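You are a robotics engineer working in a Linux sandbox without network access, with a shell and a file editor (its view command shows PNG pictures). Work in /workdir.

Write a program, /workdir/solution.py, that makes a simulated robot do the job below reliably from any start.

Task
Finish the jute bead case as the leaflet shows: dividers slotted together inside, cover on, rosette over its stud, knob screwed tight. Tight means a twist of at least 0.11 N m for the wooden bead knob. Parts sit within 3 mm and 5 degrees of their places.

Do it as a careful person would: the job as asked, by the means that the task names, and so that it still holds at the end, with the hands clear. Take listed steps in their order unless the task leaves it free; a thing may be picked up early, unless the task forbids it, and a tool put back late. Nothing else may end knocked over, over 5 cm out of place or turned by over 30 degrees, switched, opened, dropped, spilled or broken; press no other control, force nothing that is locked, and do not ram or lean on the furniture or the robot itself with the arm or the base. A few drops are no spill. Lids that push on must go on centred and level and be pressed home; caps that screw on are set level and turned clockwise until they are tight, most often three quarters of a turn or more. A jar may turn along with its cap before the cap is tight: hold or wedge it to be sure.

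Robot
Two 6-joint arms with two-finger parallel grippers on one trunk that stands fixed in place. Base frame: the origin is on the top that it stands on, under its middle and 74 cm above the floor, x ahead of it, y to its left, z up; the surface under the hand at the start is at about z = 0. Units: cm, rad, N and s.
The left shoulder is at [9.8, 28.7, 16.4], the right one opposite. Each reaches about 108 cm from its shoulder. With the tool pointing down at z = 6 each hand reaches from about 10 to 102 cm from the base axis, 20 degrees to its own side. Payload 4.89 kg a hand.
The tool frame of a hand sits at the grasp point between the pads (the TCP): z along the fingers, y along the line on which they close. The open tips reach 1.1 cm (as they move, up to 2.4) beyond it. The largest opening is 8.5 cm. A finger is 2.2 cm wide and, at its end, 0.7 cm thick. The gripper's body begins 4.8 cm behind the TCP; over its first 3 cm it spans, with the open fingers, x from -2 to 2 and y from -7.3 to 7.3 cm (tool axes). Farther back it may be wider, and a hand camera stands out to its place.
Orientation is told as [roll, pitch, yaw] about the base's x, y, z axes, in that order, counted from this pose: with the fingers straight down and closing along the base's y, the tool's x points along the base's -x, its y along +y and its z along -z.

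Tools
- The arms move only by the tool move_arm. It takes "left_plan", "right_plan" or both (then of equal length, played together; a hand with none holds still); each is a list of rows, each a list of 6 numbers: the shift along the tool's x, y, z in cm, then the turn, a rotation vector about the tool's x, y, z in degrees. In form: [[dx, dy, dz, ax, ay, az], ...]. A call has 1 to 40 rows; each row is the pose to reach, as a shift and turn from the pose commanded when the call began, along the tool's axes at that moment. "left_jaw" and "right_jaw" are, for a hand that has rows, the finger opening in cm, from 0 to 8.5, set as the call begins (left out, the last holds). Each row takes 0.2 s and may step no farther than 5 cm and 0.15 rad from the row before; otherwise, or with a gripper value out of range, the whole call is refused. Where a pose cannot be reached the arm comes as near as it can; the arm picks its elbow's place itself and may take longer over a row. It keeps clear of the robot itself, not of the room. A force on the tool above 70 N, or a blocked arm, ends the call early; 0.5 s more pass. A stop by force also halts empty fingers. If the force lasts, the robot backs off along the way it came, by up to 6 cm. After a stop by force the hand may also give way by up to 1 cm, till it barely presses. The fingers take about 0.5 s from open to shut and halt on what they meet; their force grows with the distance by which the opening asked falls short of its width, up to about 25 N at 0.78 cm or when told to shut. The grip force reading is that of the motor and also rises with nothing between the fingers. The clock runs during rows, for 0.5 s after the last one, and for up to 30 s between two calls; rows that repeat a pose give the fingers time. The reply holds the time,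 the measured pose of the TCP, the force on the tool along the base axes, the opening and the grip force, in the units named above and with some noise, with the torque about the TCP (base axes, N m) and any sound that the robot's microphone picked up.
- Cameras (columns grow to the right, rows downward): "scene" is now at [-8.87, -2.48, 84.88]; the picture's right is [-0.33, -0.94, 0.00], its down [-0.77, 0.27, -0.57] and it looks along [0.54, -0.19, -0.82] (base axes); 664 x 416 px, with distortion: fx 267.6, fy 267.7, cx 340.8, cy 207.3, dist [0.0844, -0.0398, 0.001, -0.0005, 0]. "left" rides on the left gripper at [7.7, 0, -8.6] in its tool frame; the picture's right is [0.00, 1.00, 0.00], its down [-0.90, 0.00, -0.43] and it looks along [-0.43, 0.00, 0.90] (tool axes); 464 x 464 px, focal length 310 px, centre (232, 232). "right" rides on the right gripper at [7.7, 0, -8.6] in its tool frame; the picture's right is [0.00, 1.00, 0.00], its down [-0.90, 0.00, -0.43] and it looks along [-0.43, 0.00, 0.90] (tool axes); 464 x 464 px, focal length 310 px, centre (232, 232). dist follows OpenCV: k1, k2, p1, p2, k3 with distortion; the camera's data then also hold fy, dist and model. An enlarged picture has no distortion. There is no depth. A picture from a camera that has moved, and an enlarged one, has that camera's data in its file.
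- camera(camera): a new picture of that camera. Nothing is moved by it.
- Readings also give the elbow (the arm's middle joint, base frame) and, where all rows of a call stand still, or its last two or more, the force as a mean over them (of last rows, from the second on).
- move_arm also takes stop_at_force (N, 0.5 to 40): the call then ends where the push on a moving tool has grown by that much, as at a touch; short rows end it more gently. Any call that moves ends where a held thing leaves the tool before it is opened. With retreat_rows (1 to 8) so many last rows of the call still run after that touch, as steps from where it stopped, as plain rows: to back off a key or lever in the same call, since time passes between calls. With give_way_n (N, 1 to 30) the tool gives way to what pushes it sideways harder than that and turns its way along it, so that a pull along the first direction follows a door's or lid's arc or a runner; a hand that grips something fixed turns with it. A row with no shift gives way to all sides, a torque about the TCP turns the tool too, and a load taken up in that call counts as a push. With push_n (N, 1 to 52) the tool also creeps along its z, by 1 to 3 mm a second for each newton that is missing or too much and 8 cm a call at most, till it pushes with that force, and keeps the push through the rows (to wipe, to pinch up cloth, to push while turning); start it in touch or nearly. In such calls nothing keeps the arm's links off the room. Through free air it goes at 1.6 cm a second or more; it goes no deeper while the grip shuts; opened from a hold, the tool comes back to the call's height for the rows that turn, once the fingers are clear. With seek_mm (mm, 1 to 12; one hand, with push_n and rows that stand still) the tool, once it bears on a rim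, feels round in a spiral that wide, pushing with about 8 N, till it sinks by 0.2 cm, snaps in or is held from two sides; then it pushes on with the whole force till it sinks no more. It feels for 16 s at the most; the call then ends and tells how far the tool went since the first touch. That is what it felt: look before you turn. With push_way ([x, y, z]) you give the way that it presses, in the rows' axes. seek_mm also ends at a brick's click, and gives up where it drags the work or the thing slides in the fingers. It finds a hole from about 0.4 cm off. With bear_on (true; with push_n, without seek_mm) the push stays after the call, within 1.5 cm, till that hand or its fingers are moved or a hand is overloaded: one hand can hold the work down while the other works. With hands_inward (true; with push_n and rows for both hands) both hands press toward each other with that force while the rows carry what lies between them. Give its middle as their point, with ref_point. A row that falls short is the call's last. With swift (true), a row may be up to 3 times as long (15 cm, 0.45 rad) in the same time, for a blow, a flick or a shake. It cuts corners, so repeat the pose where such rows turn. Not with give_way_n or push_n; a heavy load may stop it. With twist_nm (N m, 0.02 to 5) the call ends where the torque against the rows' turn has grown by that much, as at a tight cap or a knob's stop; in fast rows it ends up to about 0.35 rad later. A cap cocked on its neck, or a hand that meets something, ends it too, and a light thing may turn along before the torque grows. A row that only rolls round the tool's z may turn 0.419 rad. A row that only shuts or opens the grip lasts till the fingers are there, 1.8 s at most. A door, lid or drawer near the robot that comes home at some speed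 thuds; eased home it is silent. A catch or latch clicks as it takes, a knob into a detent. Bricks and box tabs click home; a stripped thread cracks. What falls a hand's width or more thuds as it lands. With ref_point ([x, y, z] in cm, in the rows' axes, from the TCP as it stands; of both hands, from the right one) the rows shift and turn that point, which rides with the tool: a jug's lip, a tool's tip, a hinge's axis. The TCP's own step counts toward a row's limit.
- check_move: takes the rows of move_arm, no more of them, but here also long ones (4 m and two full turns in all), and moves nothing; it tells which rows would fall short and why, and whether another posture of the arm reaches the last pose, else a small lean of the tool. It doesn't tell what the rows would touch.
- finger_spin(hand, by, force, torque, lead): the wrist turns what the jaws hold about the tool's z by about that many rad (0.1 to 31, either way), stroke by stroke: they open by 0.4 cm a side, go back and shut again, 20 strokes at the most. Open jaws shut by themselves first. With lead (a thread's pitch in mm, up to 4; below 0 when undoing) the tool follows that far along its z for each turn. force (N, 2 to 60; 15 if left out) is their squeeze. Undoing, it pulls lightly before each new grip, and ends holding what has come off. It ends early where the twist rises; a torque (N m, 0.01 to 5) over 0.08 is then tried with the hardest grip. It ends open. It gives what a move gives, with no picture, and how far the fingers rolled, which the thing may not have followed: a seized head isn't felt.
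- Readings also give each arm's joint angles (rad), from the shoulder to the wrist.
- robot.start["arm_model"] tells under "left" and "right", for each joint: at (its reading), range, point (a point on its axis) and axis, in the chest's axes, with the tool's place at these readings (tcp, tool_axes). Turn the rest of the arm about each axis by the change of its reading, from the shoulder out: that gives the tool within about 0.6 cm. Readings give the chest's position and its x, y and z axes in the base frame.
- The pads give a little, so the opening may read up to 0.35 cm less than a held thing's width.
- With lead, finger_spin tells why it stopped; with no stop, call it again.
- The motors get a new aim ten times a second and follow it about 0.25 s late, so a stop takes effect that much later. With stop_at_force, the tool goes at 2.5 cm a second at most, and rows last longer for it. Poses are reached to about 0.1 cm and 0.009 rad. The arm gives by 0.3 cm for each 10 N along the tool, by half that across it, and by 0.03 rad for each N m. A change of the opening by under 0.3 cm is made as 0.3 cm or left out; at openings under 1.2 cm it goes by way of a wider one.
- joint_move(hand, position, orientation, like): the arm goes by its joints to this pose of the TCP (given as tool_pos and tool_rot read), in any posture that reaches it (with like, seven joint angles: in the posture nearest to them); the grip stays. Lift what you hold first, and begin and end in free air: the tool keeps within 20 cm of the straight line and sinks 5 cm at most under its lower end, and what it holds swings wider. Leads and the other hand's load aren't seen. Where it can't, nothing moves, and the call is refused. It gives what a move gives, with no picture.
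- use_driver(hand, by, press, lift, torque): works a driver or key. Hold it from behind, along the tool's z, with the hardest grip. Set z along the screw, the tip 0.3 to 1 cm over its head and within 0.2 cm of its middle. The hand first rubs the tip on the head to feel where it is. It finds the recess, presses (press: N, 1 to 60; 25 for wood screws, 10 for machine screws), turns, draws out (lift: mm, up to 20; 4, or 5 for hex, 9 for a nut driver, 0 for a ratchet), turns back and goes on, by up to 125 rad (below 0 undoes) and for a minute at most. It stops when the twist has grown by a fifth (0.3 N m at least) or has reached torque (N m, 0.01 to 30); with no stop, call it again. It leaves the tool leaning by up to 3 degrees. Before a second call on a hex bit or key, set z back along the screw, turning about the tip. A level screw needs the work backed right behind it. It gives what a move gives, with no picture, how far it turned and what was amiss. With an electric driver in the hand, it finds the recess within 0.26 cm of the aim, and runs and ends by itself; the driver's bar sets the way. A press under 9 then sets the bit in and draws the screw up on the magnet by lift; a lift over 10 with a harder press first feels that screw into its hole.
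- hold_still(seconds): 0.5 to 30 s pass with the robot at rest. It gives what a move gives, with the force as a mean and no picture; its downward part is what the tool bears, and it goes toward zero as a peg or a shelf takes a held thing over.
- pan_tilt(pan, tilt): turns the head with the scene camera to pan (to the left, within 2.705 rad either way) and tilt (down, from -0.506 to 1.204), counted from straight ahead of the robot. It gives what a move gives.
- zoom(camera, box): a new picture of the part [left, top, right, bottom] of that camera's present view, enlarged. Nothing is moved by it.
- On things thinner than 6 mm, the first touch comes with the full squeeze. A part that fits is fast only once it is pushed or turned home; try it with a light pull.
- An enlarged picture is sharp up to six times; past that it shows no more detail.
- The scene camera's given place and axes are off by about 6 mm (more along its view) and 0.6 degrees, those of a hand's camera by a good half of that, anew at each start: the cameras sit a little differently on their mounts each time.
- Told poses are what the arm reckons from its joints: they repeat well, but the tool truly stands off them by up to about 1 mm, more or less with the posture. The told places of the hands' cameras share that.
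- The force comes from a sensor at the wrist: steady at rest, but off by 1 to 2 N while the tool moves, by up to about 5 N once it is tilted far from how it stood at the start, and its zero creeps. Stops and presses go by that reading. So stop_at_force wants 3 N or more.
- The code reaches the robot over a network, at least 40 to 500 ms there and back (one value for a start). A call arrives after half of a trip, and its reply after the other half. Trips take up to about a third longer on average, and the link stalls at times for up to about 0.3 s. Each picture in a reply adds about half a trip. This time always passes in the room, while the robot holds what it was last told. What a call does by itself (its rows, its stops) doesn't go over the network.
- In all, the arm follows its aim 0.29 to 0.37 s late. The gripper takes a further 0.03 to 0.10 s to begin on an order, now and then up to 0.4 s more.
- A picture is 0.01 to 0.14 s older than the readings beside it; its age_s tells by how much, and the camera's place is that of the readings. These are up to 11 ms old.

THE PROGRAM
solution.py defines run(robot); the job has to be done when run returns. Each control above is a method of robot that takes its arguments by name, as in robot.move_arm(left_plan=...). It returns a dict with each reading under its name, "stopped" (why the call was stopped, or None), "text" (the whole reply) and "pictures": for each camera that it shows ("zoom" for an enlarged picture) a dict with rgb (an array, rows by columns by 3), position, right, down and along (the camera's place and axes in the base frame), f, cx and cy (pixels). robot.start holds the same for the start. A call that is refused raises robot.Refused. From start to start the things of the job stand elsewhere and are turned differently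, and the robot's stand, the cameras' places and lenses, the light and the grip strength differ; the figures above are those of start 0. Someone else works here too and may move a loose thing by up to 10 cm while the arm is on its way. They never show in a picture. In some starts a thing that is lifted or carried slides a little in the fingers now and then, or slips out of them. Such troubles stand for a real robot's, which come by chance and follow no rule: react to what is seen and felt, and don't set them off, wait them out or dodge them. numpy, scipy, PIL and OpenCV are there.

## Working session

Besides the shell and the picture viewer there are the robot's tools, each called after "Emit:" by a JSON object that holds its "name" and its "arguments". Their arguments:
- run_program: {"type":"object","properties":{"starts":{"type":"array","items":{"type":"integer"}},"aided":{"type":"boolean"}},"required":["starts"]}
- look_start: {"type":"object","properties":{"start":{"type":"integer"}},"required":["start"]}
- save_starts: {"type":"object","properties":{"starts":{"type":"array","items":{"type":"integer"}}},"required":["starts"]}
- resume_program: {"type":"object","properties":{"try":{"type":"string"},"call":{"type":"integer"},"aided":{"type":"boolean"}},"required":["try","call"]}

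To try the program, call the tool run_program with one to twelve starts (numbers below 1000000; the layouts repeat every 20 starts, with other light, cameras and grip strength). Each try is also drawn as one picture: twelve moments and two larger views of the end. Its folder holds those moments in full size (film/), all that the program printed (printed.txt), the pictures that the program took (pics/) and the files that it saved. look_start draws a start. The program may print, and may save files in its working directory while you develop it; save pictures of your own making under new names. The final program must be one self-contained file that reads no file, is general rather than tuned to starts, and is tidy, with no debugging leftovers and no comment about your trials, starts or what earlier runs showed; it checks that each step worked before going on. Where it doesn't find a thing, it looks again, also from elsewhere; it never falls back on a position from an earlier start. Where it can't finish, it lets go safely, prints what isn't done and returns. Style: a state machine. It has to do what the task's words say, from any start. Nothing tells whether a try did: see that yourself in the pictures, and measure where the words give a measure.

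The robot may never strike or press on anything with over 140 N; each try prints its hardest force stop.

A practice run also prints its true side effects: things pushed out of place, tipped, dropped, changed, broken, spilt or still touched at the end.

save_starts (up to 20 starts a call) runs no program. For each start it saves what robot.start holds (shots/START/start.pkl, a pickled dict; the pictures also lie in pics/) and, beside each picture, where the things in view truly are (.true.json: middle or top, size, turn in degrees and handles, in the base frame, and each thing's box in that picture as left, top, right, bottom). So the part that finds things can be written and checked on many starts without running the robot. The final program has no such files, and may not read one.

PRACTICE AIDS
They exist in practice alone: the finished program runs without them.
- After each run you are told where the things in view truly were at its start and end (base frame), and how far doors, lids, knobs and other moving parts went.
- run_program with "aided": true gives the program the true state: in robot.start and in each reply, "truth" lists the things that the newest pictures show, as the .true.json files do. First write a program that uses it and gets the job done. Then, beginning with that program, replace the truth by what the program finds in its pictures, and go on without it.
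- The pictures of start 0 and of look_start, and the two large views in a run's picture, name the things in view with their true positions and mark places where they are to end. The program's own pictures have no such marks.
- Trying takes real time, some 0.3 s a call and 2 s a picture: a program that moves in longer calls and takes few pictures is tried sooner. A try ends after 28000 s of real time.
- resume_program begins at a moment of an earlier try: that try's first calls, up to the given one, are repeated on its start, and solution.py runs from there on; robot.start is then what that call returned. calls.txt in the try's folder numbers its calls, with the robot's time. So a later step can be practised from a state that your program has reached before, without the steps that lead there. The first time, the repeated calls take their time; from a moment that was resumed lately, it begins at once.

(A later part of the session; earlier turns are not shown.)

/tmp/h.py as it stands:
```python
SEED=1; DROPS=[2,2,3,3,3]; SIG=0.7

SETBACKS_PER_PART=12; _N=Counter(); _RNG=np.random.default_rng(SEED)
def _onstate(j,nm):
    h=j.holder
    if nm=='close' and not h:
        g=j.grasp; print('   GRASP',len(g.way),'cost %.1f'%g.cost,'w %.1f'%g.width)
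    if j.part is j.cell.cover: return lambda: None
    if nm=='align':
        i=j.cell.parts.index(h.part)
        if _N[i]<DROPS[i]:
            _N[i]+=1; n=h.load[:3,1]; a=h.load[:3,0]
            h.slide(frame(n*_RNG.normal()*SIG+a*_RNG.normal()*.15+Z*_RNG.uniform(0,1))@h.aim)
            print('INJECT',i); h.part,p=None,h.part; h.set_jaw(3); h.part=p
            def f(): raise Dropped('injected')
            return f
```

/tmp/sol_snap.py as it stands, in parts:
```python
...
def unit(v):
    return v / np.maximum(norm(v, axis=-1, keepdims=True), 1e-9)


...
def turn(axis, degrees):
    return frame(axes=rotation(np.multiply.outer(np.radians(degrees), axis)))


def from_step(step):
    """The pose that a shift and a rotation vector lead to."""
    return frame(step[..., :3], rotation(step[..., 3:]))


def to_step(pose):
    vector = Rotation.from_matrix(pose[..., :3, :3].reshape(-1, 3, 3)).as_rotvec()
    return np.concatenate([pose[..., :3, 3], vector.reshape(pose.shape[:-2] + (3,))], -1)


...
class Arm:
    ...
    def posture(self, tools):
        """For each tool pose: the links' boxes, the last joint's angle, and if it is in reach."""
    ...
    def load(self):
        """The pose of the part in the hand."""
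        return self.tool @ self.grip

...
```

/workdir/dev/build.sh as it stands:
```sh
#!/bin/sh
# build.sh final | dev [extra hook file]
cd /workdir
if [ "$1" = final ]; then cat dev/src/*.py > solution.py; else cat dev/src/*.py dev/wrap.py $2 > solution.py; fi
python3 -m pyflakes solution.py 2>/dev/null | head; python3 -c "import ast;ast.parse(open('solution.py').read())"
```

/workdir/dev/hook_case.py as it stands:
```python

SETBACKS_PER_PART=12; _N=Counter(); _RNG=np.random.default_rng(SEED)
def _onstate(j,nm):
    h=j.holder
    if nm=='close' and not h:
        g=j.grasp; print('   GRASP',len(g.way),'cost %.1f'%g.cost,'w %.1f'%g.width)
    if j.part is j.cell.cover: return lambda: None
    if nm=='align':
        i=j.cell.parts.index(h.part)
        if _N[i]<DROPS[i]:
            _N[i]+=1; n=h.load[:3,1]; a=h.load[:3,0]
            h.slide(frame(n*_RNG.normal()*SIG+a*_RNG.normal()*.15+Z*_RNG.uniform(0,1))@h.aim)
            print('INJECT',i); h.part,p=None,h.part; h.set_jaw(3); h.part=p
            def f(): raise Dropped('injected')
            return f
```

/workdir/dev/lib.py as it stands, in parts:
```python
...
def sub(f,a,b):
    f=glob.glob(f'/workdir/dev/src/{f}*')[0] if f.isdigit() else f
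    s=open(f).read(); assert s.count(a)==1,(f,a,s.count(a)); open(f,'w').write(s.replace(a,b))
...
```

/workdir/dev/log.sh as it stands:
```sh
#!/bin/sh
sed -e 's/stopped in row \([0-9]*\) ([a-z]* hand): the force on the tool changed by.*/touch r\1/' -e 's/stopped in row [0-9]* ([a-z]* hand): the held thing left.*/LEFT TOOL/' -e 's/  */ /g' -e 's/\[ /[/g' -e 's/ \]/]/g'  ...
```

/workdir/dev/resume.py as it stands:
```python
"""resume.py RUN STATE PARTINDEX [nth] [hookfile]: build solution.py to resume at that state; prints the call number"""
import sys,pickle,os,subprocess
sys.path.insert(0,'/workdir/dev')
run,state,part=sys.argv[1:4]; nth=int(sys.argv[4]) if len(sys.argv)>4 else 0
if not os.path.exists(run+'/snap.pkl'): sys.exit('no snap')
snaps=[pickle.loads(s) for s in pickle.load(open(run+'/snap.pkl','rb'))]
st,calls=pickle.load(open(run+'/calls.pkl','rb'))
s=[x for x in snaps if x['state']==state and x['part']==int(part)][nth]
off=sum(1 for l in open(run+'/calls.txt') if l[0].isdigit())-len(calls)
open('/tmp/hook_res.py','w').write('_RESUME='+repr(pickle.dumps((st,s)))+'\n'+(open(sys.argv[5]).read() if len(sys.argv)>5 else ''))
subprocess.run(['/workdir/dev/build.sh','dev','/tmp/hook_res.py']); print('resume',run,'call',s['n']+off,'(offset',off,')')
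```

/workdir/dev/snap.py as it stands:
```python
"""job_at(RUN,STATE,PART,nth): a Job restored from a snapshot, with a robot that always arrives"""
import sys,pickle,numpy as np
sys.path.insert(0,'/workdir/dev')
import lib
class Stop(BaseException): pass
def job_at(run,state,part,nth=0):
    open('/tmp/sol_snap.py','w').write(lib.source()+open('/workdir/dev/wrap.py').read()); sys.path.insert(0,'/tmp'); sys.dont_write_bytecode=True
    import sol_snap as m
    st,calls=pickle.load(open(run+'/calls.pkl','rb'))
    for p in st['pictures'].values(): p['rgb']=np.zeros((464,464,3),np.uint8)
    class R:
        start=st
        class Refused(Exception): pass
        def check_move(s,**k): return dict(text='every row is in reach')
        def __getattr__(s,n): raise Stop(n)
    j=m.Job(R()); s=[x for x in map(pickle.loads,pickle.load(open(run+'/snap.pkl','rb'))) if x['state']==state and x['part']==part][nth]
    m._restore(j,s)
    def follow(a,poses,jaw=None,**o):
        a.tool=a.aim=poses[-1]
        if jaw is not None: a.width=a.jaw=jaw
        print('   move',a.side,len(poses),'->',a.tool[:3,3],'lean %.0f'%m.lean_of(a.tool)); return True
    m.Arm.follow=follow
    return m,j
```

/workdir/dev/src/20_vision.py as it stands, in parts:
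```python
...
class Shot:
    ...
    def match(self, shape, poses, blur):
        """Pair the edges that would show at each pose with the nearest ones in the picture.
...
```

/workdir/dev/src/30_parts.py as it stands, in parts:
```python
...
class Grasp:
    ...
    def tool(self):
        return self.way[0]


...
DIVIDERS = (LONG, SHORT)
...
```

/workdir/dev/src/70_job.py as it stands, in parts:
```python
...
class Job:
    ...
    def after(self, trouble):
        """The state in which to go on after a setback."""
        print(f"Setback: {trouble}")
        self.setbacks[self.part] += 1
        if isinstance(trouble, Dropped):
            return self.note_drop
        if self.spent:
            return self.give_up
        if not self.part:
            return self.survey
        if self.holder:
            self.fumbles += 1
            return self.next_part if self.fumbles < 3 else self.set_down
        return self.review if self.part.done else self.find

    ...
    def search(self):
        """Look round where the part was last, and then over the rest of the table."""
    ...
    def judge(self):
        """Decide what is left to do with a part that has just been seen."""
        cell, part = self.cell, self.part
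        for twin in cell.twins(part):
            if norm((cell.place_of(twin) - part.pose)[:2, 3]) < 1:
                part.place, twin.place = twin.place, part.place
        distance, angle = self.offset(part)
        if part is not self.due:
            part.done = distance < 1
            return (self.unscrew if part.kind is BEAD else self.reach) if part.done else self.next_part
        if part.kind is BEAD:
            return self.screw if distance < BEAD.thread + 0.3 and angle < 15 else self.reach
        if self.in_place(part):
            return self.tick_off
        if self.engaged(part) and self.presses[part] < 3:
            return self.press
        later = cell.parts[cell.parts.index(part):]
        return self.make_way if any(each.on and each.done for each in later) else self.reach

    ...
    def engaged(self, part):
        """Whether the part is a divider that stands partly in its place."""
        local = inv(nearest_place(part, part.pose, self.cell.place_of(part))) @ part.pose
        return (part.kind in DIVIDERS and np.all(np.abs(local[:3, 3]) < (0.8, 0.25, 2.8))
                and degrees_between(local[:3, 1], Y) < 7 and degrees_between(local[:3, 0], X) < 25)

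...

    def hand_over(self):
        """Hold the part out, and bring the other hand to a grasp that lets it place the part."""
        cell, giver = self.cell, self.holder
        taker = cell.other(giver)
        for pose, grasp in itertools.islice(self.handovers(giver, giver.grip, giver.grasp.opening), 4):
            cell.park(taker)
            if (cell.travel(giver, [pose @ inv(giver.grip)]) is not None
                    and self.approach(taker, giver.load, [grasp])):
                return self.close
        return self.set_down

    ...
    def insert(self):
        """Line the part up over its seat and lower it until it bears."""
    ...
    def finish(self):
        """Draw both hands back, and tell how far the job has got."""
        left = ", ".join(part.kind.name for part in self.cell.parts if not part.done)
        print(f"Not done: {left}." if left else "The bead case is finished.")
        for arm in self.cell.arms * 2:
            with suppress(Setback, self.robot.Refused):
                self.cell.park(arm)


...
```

```bash
cd /workdir && python3 - <<'E'
import sys; sys.path.insert(0,'dev')
from lib import sub,between
sub('70','''        return (part.kind in DIVIDERS and np.all(np.abs(local[:3, 3]) < (0.8, 0.25, 2.8))
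''','''        return (part.kind in DIVIDERS and all(np.abs(local[:3, 3]) < (0.8, 0.25, part.kind.caught))
''')
sub('dev/hook_case.py',"_RNG.uniform(0,1))@h.aim)","_RNG.uniform(0,1))@h.aim@turn(X,_RNG.normal()*TILT)@turn(Z,_RNG.normal()*TILT))")
E
(echo 'SEED=2; DROPS=[2,2,2,2,2]; SIG=1.2; TILT=8'; cat dev/hook_case.py) > /tmp/h.py; python3 dev/resume.py runs/034_start51 reach 0 0 /tmp/h.py
```

```text
resume runs/034_start51 call 46 (offset 0 )
```

Emit:
{"name": "resume_program", "arguments": {"try": "034_start51", "call": 46, "aided": true}}

```text
start 51: the program ran to its end; ended at 1338 s after 693 calls; force stops 0; side effects: none; picture: runs/042_start51/film.png
truly, at the start (base frame, cm): long card divider middle [32.5, 14.0, 2.8], turned 0.0 degrees; long card divider middle [32.5, 19.5, 2.8], turned 0.0 degrees; short card divider middle [32.5, 25.0, 2.8], turned 0.0 degrees; short card divider middle [32.5, 30.5, 2.8], turned 0.0 degrees; short card divider middle [32.5, 36.0, 2.8], turned 0.0 degrees; bead case cover middle [30.7, -19.1, 3.2], turned 71.0 degrees; pierced rosette middle [14.9, -27.3, 0.5], turned -15.0 degrees; wooden bead knob middle [42.4, -30.8, 1.9], turned -40.0 degrees; bead case leaflet middle [58.9, 10.2, 13.3], turned -90.0 degrees; jute bead case middle [32.5, 0.5, 3.5], turned -90.0 degrees; project board middle [32.5, 0.5, 1.4], turned -90.0 degrees
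truly, at the end (base frame, cm): long card divider middle [34.1, 0.5, 3.3], turned -90.0 degrees; long card divider middle [30.8, 0.4, 3.3], turned -90.0 degrees; short card divider middle [32.5, -3.4, 3.3], turned 0.0 degrees; short card divider middle [32.5, 0.4, 3.3], turned -180.0 degrees; short card divider middle [32.4, 4.3, 3.3], turned 0.0 degrees; bead case cover middle [30.7, -19.2, 3.2], turned 71.0 degrees; pierced rosette middle [14.9, -27.3, 0.5], turned -15.0 degrees; wooden bead knob middle [42.4, -30.9, 1.9], turned -40.0 degrees; jute bead case middle [32.5, 0.4, 3.5], turned -90.0 degrees; project board middle [32.5, 0.4, 1.4], turned -90.0 degrees; bead case leaflet middle [58.9, 10.2, 13.3], turned -90.0 degrees
truly, parts that move: light switch rocker turns from -7 (shut) to 7 (open) degrees: 7 at the start, 7 to 7 on the way, 7 at the end
setbacks 11 | [find] cover #693 t=1336.4 cpu=169
```

```bash
cd /workdir && cat > dev/story.py <<'E'
"""story.py RUN...: compact story of a run"""
import sys,re
for run in sys.argv[1:]:
    out=[]; last=None
    for l in open(run+'/log.txt'):
        m=re.match(r'\[(\w+)\] (\w*).*#(\d+)',l)
        f=re.search(r'f\d+ (grounded|spot) .* sc -?\d+ \[(.*?)\] tilt ([\d.]+) yaw (-?[\d.]+)(?:.*ERR \[(.*?)\])?',l)
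        if f:
            e=max(abs(float(x)) for x in f[5].split()) if f[5] else 0
            last='(%s t%.0f y%.0f%s)'%(' '.join('%.1f'%float(x) for x in f[2].split()),float(f[3]),float(f[4]),' ERR%.1f'%e if e>.3 else '')
        elif m and m[1] in('shove','press','set_down','hand_over','search','unscrew','make_way','give_up','reach'):
            if m[1]=='reach':
                if out and out[-1][-1]!='\n': out.append(last or '')
            else: out.append(m[1]+'#'+m[3])
        elif l.startswith('Setback') and 'injected' not in l: out.append('!'+re.sub(r'\bthe |divider |out of ','',l[9:].strip())[:60]+'!')
        elif l.startswith('INJECT'): out.append('INJ')
        elif 'GRASP' in l and 'cost 0.0' not in l: out.append('G'+re.sub(r' axis.*','',l.strip()[6:]).replace(' cost ','/').replace(' w ','/'))
        elif 'is seen' in l:
            w=l.split(); s='%s=%s'%(w[1],w[-8])
            if out and out[-1][-1]=='\n': out[-1]=out[-1][:-1]+' '+s+'\n'
            else: out.append(s+'\n')
        elif l.startswith(('Not done','The bead case','Trace')) or 'Error' in l or 'passed its limit' in l or 'REFUSED' in l: out.append(l.strip()[:100])
    print('==',run.split('/')[-1],' '.join(out))
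E
python3 dev/story.py runs/042_start51
```

```text
== 042_start51 INJ search#13 (35.8 0.4 3.3 t0 y78) G1/3.4/0.3 INJ search#41 (32.8 0.5 3.3 t3 y94) G1/5.0/0.3 long=0.8
 INJ search#92 (30.3 0.4 4.8 t8 y-97 ERR0.4) INJ search#135 (30.7 0.8 6.5 t7 y98) G1/1.9/0.3 long=0.9
 INJ search#216 (32.5 -4.5 5.2 t0 y-172) INJ search#252 (32.5 -4.1 5.2 t0 y3) short=0.7
 hand_over#322 set_down#322 (16.0 19.9 1.9 t0 y150) hand_over#362 set_down#362 (16.0 19.9 1.9 t0 y150) hand_over#401 set_down#401 (15.9 20.0 1.9 t0 y150) hand_over#440 set_down#440 (16.0 20.0 1.9 t1 y150) !short slipped left hand! search#482 (26.8 25.4 1.8 t87 y158) G1/5.9/3.8 hand_over#516 INJ search#547 (32.6 1.3 5.2 t0 y0) INJ search#587 (32.5 1.5 5.2 t0 y-178) short=0.5
 INJ search#647 (32.5 4.4 5.0 t16 y-175) INJ search#669 (32.5 4.0 5.1 t6 y172) short=0.7
```

```bash
cd /workdir && W=200 dev/log.sh runs/042_start51 | grep '#3[0-6][0-9]' | grep -v ' spot ' | cut -c1-150 | head -24; python3 - <<'E'
import pickle
st,calls=pickle.load(open('runs/042_start51/calls.pkl','rb'))
for i in (310,311,312,313,314): 
    r=calls[i][2]; print(i+1,calls[i][0],r.get('left_tool_pos'),r.get('left_tool_rot'),r.get('left_joint angles'),r.get('right_tool_pos'),r['text'][:400] if calls[i][0]=='check_move' else '')
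E
```

```text
 #303 f48 grounded short x2 sup 1.05 st 0.00 [37 40]/[50 54] sc 46 [32.54 30.49 2.78] tilt 0.3 yaw 179.9 ERR [0.04 -0.01 -0.02] T 0 yaw 0
 #306 f49 close short x1 sup 1.24 st 0.00 [27]/[31] sc 20 [32.54 30.49 2.78] tilt 0.3 yaw -180.0 ERR [0.04 -0.01 -0.02] T 0 yaw 0
[carry_over]  #311 check right hand would fall short: row 14 (row 14: joint 6 at its end (1 is at the shoulder); short by 1.9 cm and 3.
 #312 check right hand would fall short: row 16 (row 16: joint 6 at its end (1 is at the shoulder); short by 1.6 cm and 3.
 #313 check right hand would fall short: row 15 (row 15: joint 6 at its end (1 is at the shoulder); short by 1.7 cm and 3.
 #314 check right hand would fall short: row 16 (row 16: joint 6 at its end (1 is at the shoulder); short by 1.9 cm and 3.
 #315 check right hand would fall short: row 16 (row 16: joint 6 at its end (1 is at the shoulder); short by 1.9 cm and 3.
 #316 check right hand would fall short: row 14 (row 14: joint 6 at its end (1 is at the shoulder); short by 1.9 cm and 3.
 #317 check right hand would fall short: row 18 (row 18: joint 6 at its end (1 is at the shoulder); short by 1.4 cm and 3.
 #318 check right hand would fall short: row 18 (row 18: joint 6 at its end (1 is at the shoulder); short by 1.6 cm and 3.
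 #319 check right hand would fall short: row 18 (row 18: joint 6 at its end (1 is at the shoulder); short by 2.1 cm and 3.
 #320 check right hand would fall short: row 18 (row 18: joint 6 at its end (1 is at the shoulder); short by 2.0 cm and 3.
[hand_over] [set_down]  #325 left [16.01, 19.97, 4.65] F [0.3, -0.6, 0.5] w 0.27 touch r7
[review]  #333 f50 review jute x2 sup 0.85 st 0.00 [68 56]/[106 102] sc 80 [32.54 0.45 3.51] tilt 0.0 yaw 90.1 ERR [0.04 -0.05 0.01] T 0 yaw -90
[find]  #337 check left hand would fall short: row 16, 17, 18, 19, 20, 21 (row 16: joint 6 at its end (1 is at the shoulder); sho
 #338 check left hand would fall short: row 17, 18, 19, 20, 21 (row 17: joint 6 at its end (1 is at the shoulder); short b
 #339 check left hand would fall short: row 16, 17, 18 (row 16: joint 6 at its end (1 is at the shoulder); short by 0.1 cm
 #340 check left hand would fall short: row 16 (row 16: the arm would meet the robot's body; short by 0.4 cm and 5.079 rad
 #343 f52 grounded short x2 sup 1.08 st 0.00 [52 51]/[69 67] sc 62 [16.02 19.95 1.89] tilt 0.5 yaw 149.8 ERR [0.02 -0.05 -0.01] T 1 yaw -30
 #346 f53 close short x1 sup 1.23 st 0.00 [46]/[53] sc 35 [16.03 19.98 1.89] tilt 0.6 yaw 150.1 ERR [0.03 -0.02 -0.01] T 1 yaw -30
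[carry_over]  #351 check right hand would fall short: row 14 (row 14: joint 6 at its end (1 is at the shoulder); short by 1.9 cm and 3.
 #352 check right hand would fall short: row 16 (row 16: joint 6 at its end (1 is at the shoulder); short by 1.6 cm and 3.
 #353 check right hand would fall short: row 15 (row 15: joint 6 at its end (1 is at the shoulder); short by 1.7 cm and 3.
 #354 check right hand would fall short: row 16 (row 16: joint 6 at its end (1 is at the shoulder); short by 2.0 cm and 3.
311 check_move None None None None right hand would fall short: row 14 (row 14: joint 6 at its end (1 is at the shoulder); short by 1.9 cm and 3.386 rad; another posture of the arm reaches the last pose)
312 check_move None None None None right hand would fall short: row 16 (row 16: joint 6 at its end (1 is at the shoulder); short by 1.6 cm and 3.403 rad; another posture of the arm reaches the last pose)
313 check_move None None None None right hand would fall short: row 15 (row 15: joint 6 at its end (1 is at the shoulder); short by 1.7 cm and 3.386 rad; another posture of the arm reaches the last pose)
314 check_move None None None None right hand would fall short: row 16 (row 16: joint 6 at its end (1 is at the shoulder); short by 1.9 cm and 3.386 rad; another posture of the arm reaches the last pose)
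315 check_move None None None None right hand would fall short: row 16 (row 16: joint 6 at its end (1 is at the shoulder); short by 1.9 cm and 3.403 rad; another posture of the arm reaches the last pose)
```

```bash
cd /workdir && cat > /tmp/q.py <<'E'
import sys,pickle; sys.path.insert(0,'/workdir/dev')
import snap,numpy as np
run='runs/042_start51'
st,calls=pickle.load(open(run+'/calls.pkl','rb'))
m,j=snap.job_at(run,'carry_over',3,0); c=j.cell
print(np.round(st['arm_model']['right']['range'],2).tolist())
r=calls[309][2]; print(r['right_joint angles'],r['right_tool_pos'],r['right_tool_rot'])
a=c.arms[1]; print('model',a.posture(a.tool[None])[1:])
rows=np.array(calls[310][1]['right_plan']); rows[:,3:]=np.radians(rows[:,3:]); P=a.aim@m.from_step(rows)
print(a.posture(P)[1]); print(np.linalg.norm(rows[:,3:],axis=1))
# statistics of refusals
import glob,re
from collections import Counter
N=Counter()
for f in sorted(glob.glob('runs/0[34]*/calls.pkl')):
    st,calls=pickle.load(open(f,'rb'))
    for n,k,r in calls:
        if n=='check_move' and not isinstance(r,str):
            rows=np.array(list(k.values())[0]); big=np.linalg.norm(rows[:,3:],axis=1).max()>160
            w=re.search(r'\(row \d+: (.*?)[;(]',r['text']); s=re.search(r'and ([\d.]+) rad',r['text'])
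            N[w and w[1],bool(big),s and float(s[1])>1]+=1
for k in N: print(k,N[k])
E
python3 /tmp/q.py
```

```text
[[-2.97, 2.97], [-1.66, 1.95], [0.0, 0.0], [0.03, 2.86], [-1.15, 4.76], [-2.97, 2.97], [-3.05, 3.05]]
[0.688, 0.087, 0.0, 2.124, 2.21, 1.587, -2.461] [32.55, -3.32, 11.09] [0.012, 0.009, -3.135]
model (array([-2.46]), array([ True]))
[-2.46 -2.46 -2.27 -2.08 -1.89 -1.71 -1.52 -1.33 -1.15 -0.97 -0.78 -0.6  -0.42 -0.25 -0.25]
[0.   0.   0.26 0.52 0.79 1.05 1.31 1.57 1.84 2.1  2.36 2.62 2.89 3.14 3.14]
(None, False, None) 2760
("the arm would meet the robot's body", False, False) 46
(None, True, None) 57
('joint 6 at its end ', True, True) 512
("the arm would meet the robot's body", True, True) 13
('joint 6 at its end ', True, False) 33
("the arm would meet the robot's body", True, False) 59
('the arm would meet the other arm', False, False) 16
('the arm would meet the other arm', True, False) 6
```

```bash
cd /workdir && python3 - <<'E'
import sys; sys.path.insert(0,'dev')
from lib import sub,between
sub('40','''        rows = to_step(inv(self.aim) @ poses)
''','''        """The rows for these poses; their rotation vectors keep growing past half a turn."""
        rows = to_step(inv(self.aim) @ poses)
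        for before, vector in zip(rows[:, 3:], rows[1:, 3:]):
            if norm(vector - before) > np.pi:
                vector -= 2 * np.pi * unit(vector)
''')
E
cat > /tmp/h.py <<'E'
def _onstate(j,nm):
    if nm in('check',) or sum(j.setbacks.values())>2: return lambda: None
E
python3 dev/resume.py runs/042_start51 carry_over 3 0 /tmp/h.py
```

```text
resume runs/042_start51 call 356 (offset 46 )
```

Emit:
{"name": "resume_program", "arguments": {"try": "042_start51", "call": 356, "aided": true}}

```text
start 51: the program ran to its end; ended at 776 s after 39 calls; force stops 0; side effects: none; picture: runs/043_start51/film.png
truly, at the start (base frame, cm): long card divider middle [32.5, 14.0, 2.8], turned 0.0 degrees; long card divider middle [32.5, 19.5, 2.8], turned 0.0 degrees; short card divider middle [32.5, 25.0, 2.8], turned 0.0 degrees; short card divider middle [32.5, 30.5, 2.8], turned 0.0 degrees; short card divider middle [32.5, 36.0, 2.8], turned 0.0 degrees; bead case cover middle [30.7, -19.1, 3.2], turned 71.0 degrees; pierced rosette middle [14.9, -27.3, 0.5], turned -15.0 degrees; wooden bead knob middle [42.4, -30.8, 1.9], turned -40.0 degrees; bead case leaflet middle [58.9, 10.2, 13.3], turned -90.0 degrees; jute bead case middle [32.5, 0.5, 3.5], turned -90.0 degrees; project board middle [32.5, 0.5, 1.4], turned -90.0 degrees
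truly, at the end (base frame, cm): long card divider middle [34.3, 0.5, 3.3], turned -90.0 degrees; long card divider middle [30.9, 0.6, 3.3], turned -90.0 degrees; short card divider middle [32.7, -3.5, 5.1], turned 1.0 degrees; short card divider middle [32.6, 0.6, 3.3], turned 0.0 degrees; short card divider middle [32.7, 36.0, 2.8], turned 0.0 degrees; bead case cover middle [30.9, -19.1, 3.2], turned 71.0 degrees; pierced rosette middle [14.9, -27.3, 0.5], turned -15.0 degrees; wooden bead knob middle [42.5, -30.8, 1.9], turned -40.0 degrees; jute bead case middle [32.6, 0.6, 3.5], turned -90.0 degrees; project board middle [32.7, 0.5, 1.4], turned -90.0 degrees; bead case leaflet middle [58.9, 10.2, 13.3], turned -90.0 degrees
truly, parts that move: light switch rocker turns from -7 (shut) to 7 (open) degrees: 7 at the start, 7 to 7 on the way, 7 at the end
setbacks 0 | [check] short divider #39 t=775.4 cpu=6
```

```bash
cd /workdir && W=150 dev/log.sh runs/043_start51
```

```text
[carry_over] [hand_over] [set_down]  #7 left [16.18, 19.88, 5.6] F [-0.1, -0.9, -0.2] w 0.27 touch r5
[review]  #15 f0 review jute x2 sup 0.99 st 0.00 [93 84]/[130 126] sc 125 [32.67 0.52 3.53] tilt 0.0 yaw 90.3 ERR [0.07 -0.08 0.03] T 0 yaw -90
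[find]  #21 f1 spot [63, 19] short x2 sup 1.03 st 0.00 [45 45]/[62 62] sc 64 [16.4 19.71 1.92] tilt 0.1 yaw 150.2 ERR [0.1 -0.09 0.02] T 0 yaw -30
 #21 f2 grounded short x2 sup 1.17 st 0.00 [52 50]/[62 62] sc 67 [16.39 19.71 1.89] tilt 0.1 yaw 150.3 ERR [0.09 -0.09 -0.01] T 0 yaw -30
[reach] [close]  #24 f3 close short x1 sup 1.25 st 0.00 [46]/[53] sc 36 [16.37 19.7 1.89] tilt 0.1 yaw 150.2 ERR [0.07 -0.1 -0.01] T 0 yaw -30
[carry_over] [align]  #35 f5 measure short x2 sup 0.84 st 0.00 [11 26]/[15 48] sc 24 [32.66 0.45 8.87] tilt 1.1 yaw -179.5 ERR [0.06 -0.05 -0.03] T 0 
 #35 f6 measure short x2 sup 0.85 st 0.00 [10 27]/[15 48] sc 24 [32.67 0.45 8.88] tilt 1.2 yaw -179.5 ERR [0.07 -0.05 -0.02] T 0 yaw 0
[insert]  #37 left [32.62, 0.52, 6.09] F [0.4, -0.5, 1.4] w 0.27 touch r21
[release] [check] 
```

```bash
cd /workdir; W=170 dev/log.sh runs/043_start51 | head -50; head -12 runs/043_start51/calls.txt | cut -c1-200; wc -l dev/src/*
```

```text
[carry_over] [hand_over] [set_down]  #7 left [16.18, 19.88, 5.6] F [-0.1, -0.9, -0.2] w 0.27 touch r5
[review]  #15 f0 review jute x2 sup 0.99 st 0.00 [93 84]/[130 126] sc 125 [32.67 0.52 3.53] tilt 0.0 yaw 90.3 ERR [0.07 -0.08 0.03] T 0 yaw -90
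[find]  #21 f1 spot [63, 19] short x2 sup 1.03 st 0.00 [45 45]/[62 62] sc 64 [16.4 19.71 1.92] tilt 0.1 yaw 150.2 ERR [0.1 -0.09 0.02] T 0 yaw -30
 #21 f2 grounded short x2 sup 1.17 st 0.00 [52 50]/[62 62] sc 67 [16.39 19.71 1.89] tilt 0.1 yaw 150.3 ERR [0.09 -0.09 -0.01] T 0 yaw -30
[reach] [close]  #24 f3 close short x1 sup 1.25 st 0.00 [46]/[53] sc 36 [16.37 19.7 1.89] tilt 0.1 yaw 150.2 ERR [0.07 -0.1 -0.01] T 0 yaw -30
[carry_over] [align]  #35 f5 measure short x2 sup 0.84 st 0.00 [11 26]/[15 48] sc 24 [32.66 0.45 8.87] tilt 1.1 yaw -179.5 ERR [0.06 -0.05 -0.03] T 0 yaw 0
 #35 f6 measure short x2 sup 0.85 st 0.00 [10 27]/[15 48] sc 24 [32.67 0.45 8.88] tilt 1.2 yaw -179.5 ERR [0.07 -0.05 -0.02] T 0 yaw 0
[insert]  #37 left [32.62, 0.52, 6.09] F [0.4, -0.5, 1.4] w 0.27 touch r21
[release] [check] 
1 1.2 s move_arm
2 2.7 s move_arm
3 3.1 s check_move
4 6.3 s move_arm
5 6.5 s camera
6 7.0 s check_move
7 10.2 s move_arm
8 10.5 s camera
9 15.0 s check_move
10 18.1 s move_arm
11 18.4 s check_move
12 22.9 s move_arm
   127 dev/src/10_geometry.py
   387 dev/src/20_vision.py
   298 dev/src/30_parts.py
   208 dev/src/40_arm.py
   231 dev/src/50_cell.py
   196 dev/src/60_search.py
   654 dev/src/70_job.py
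  2101 total
```

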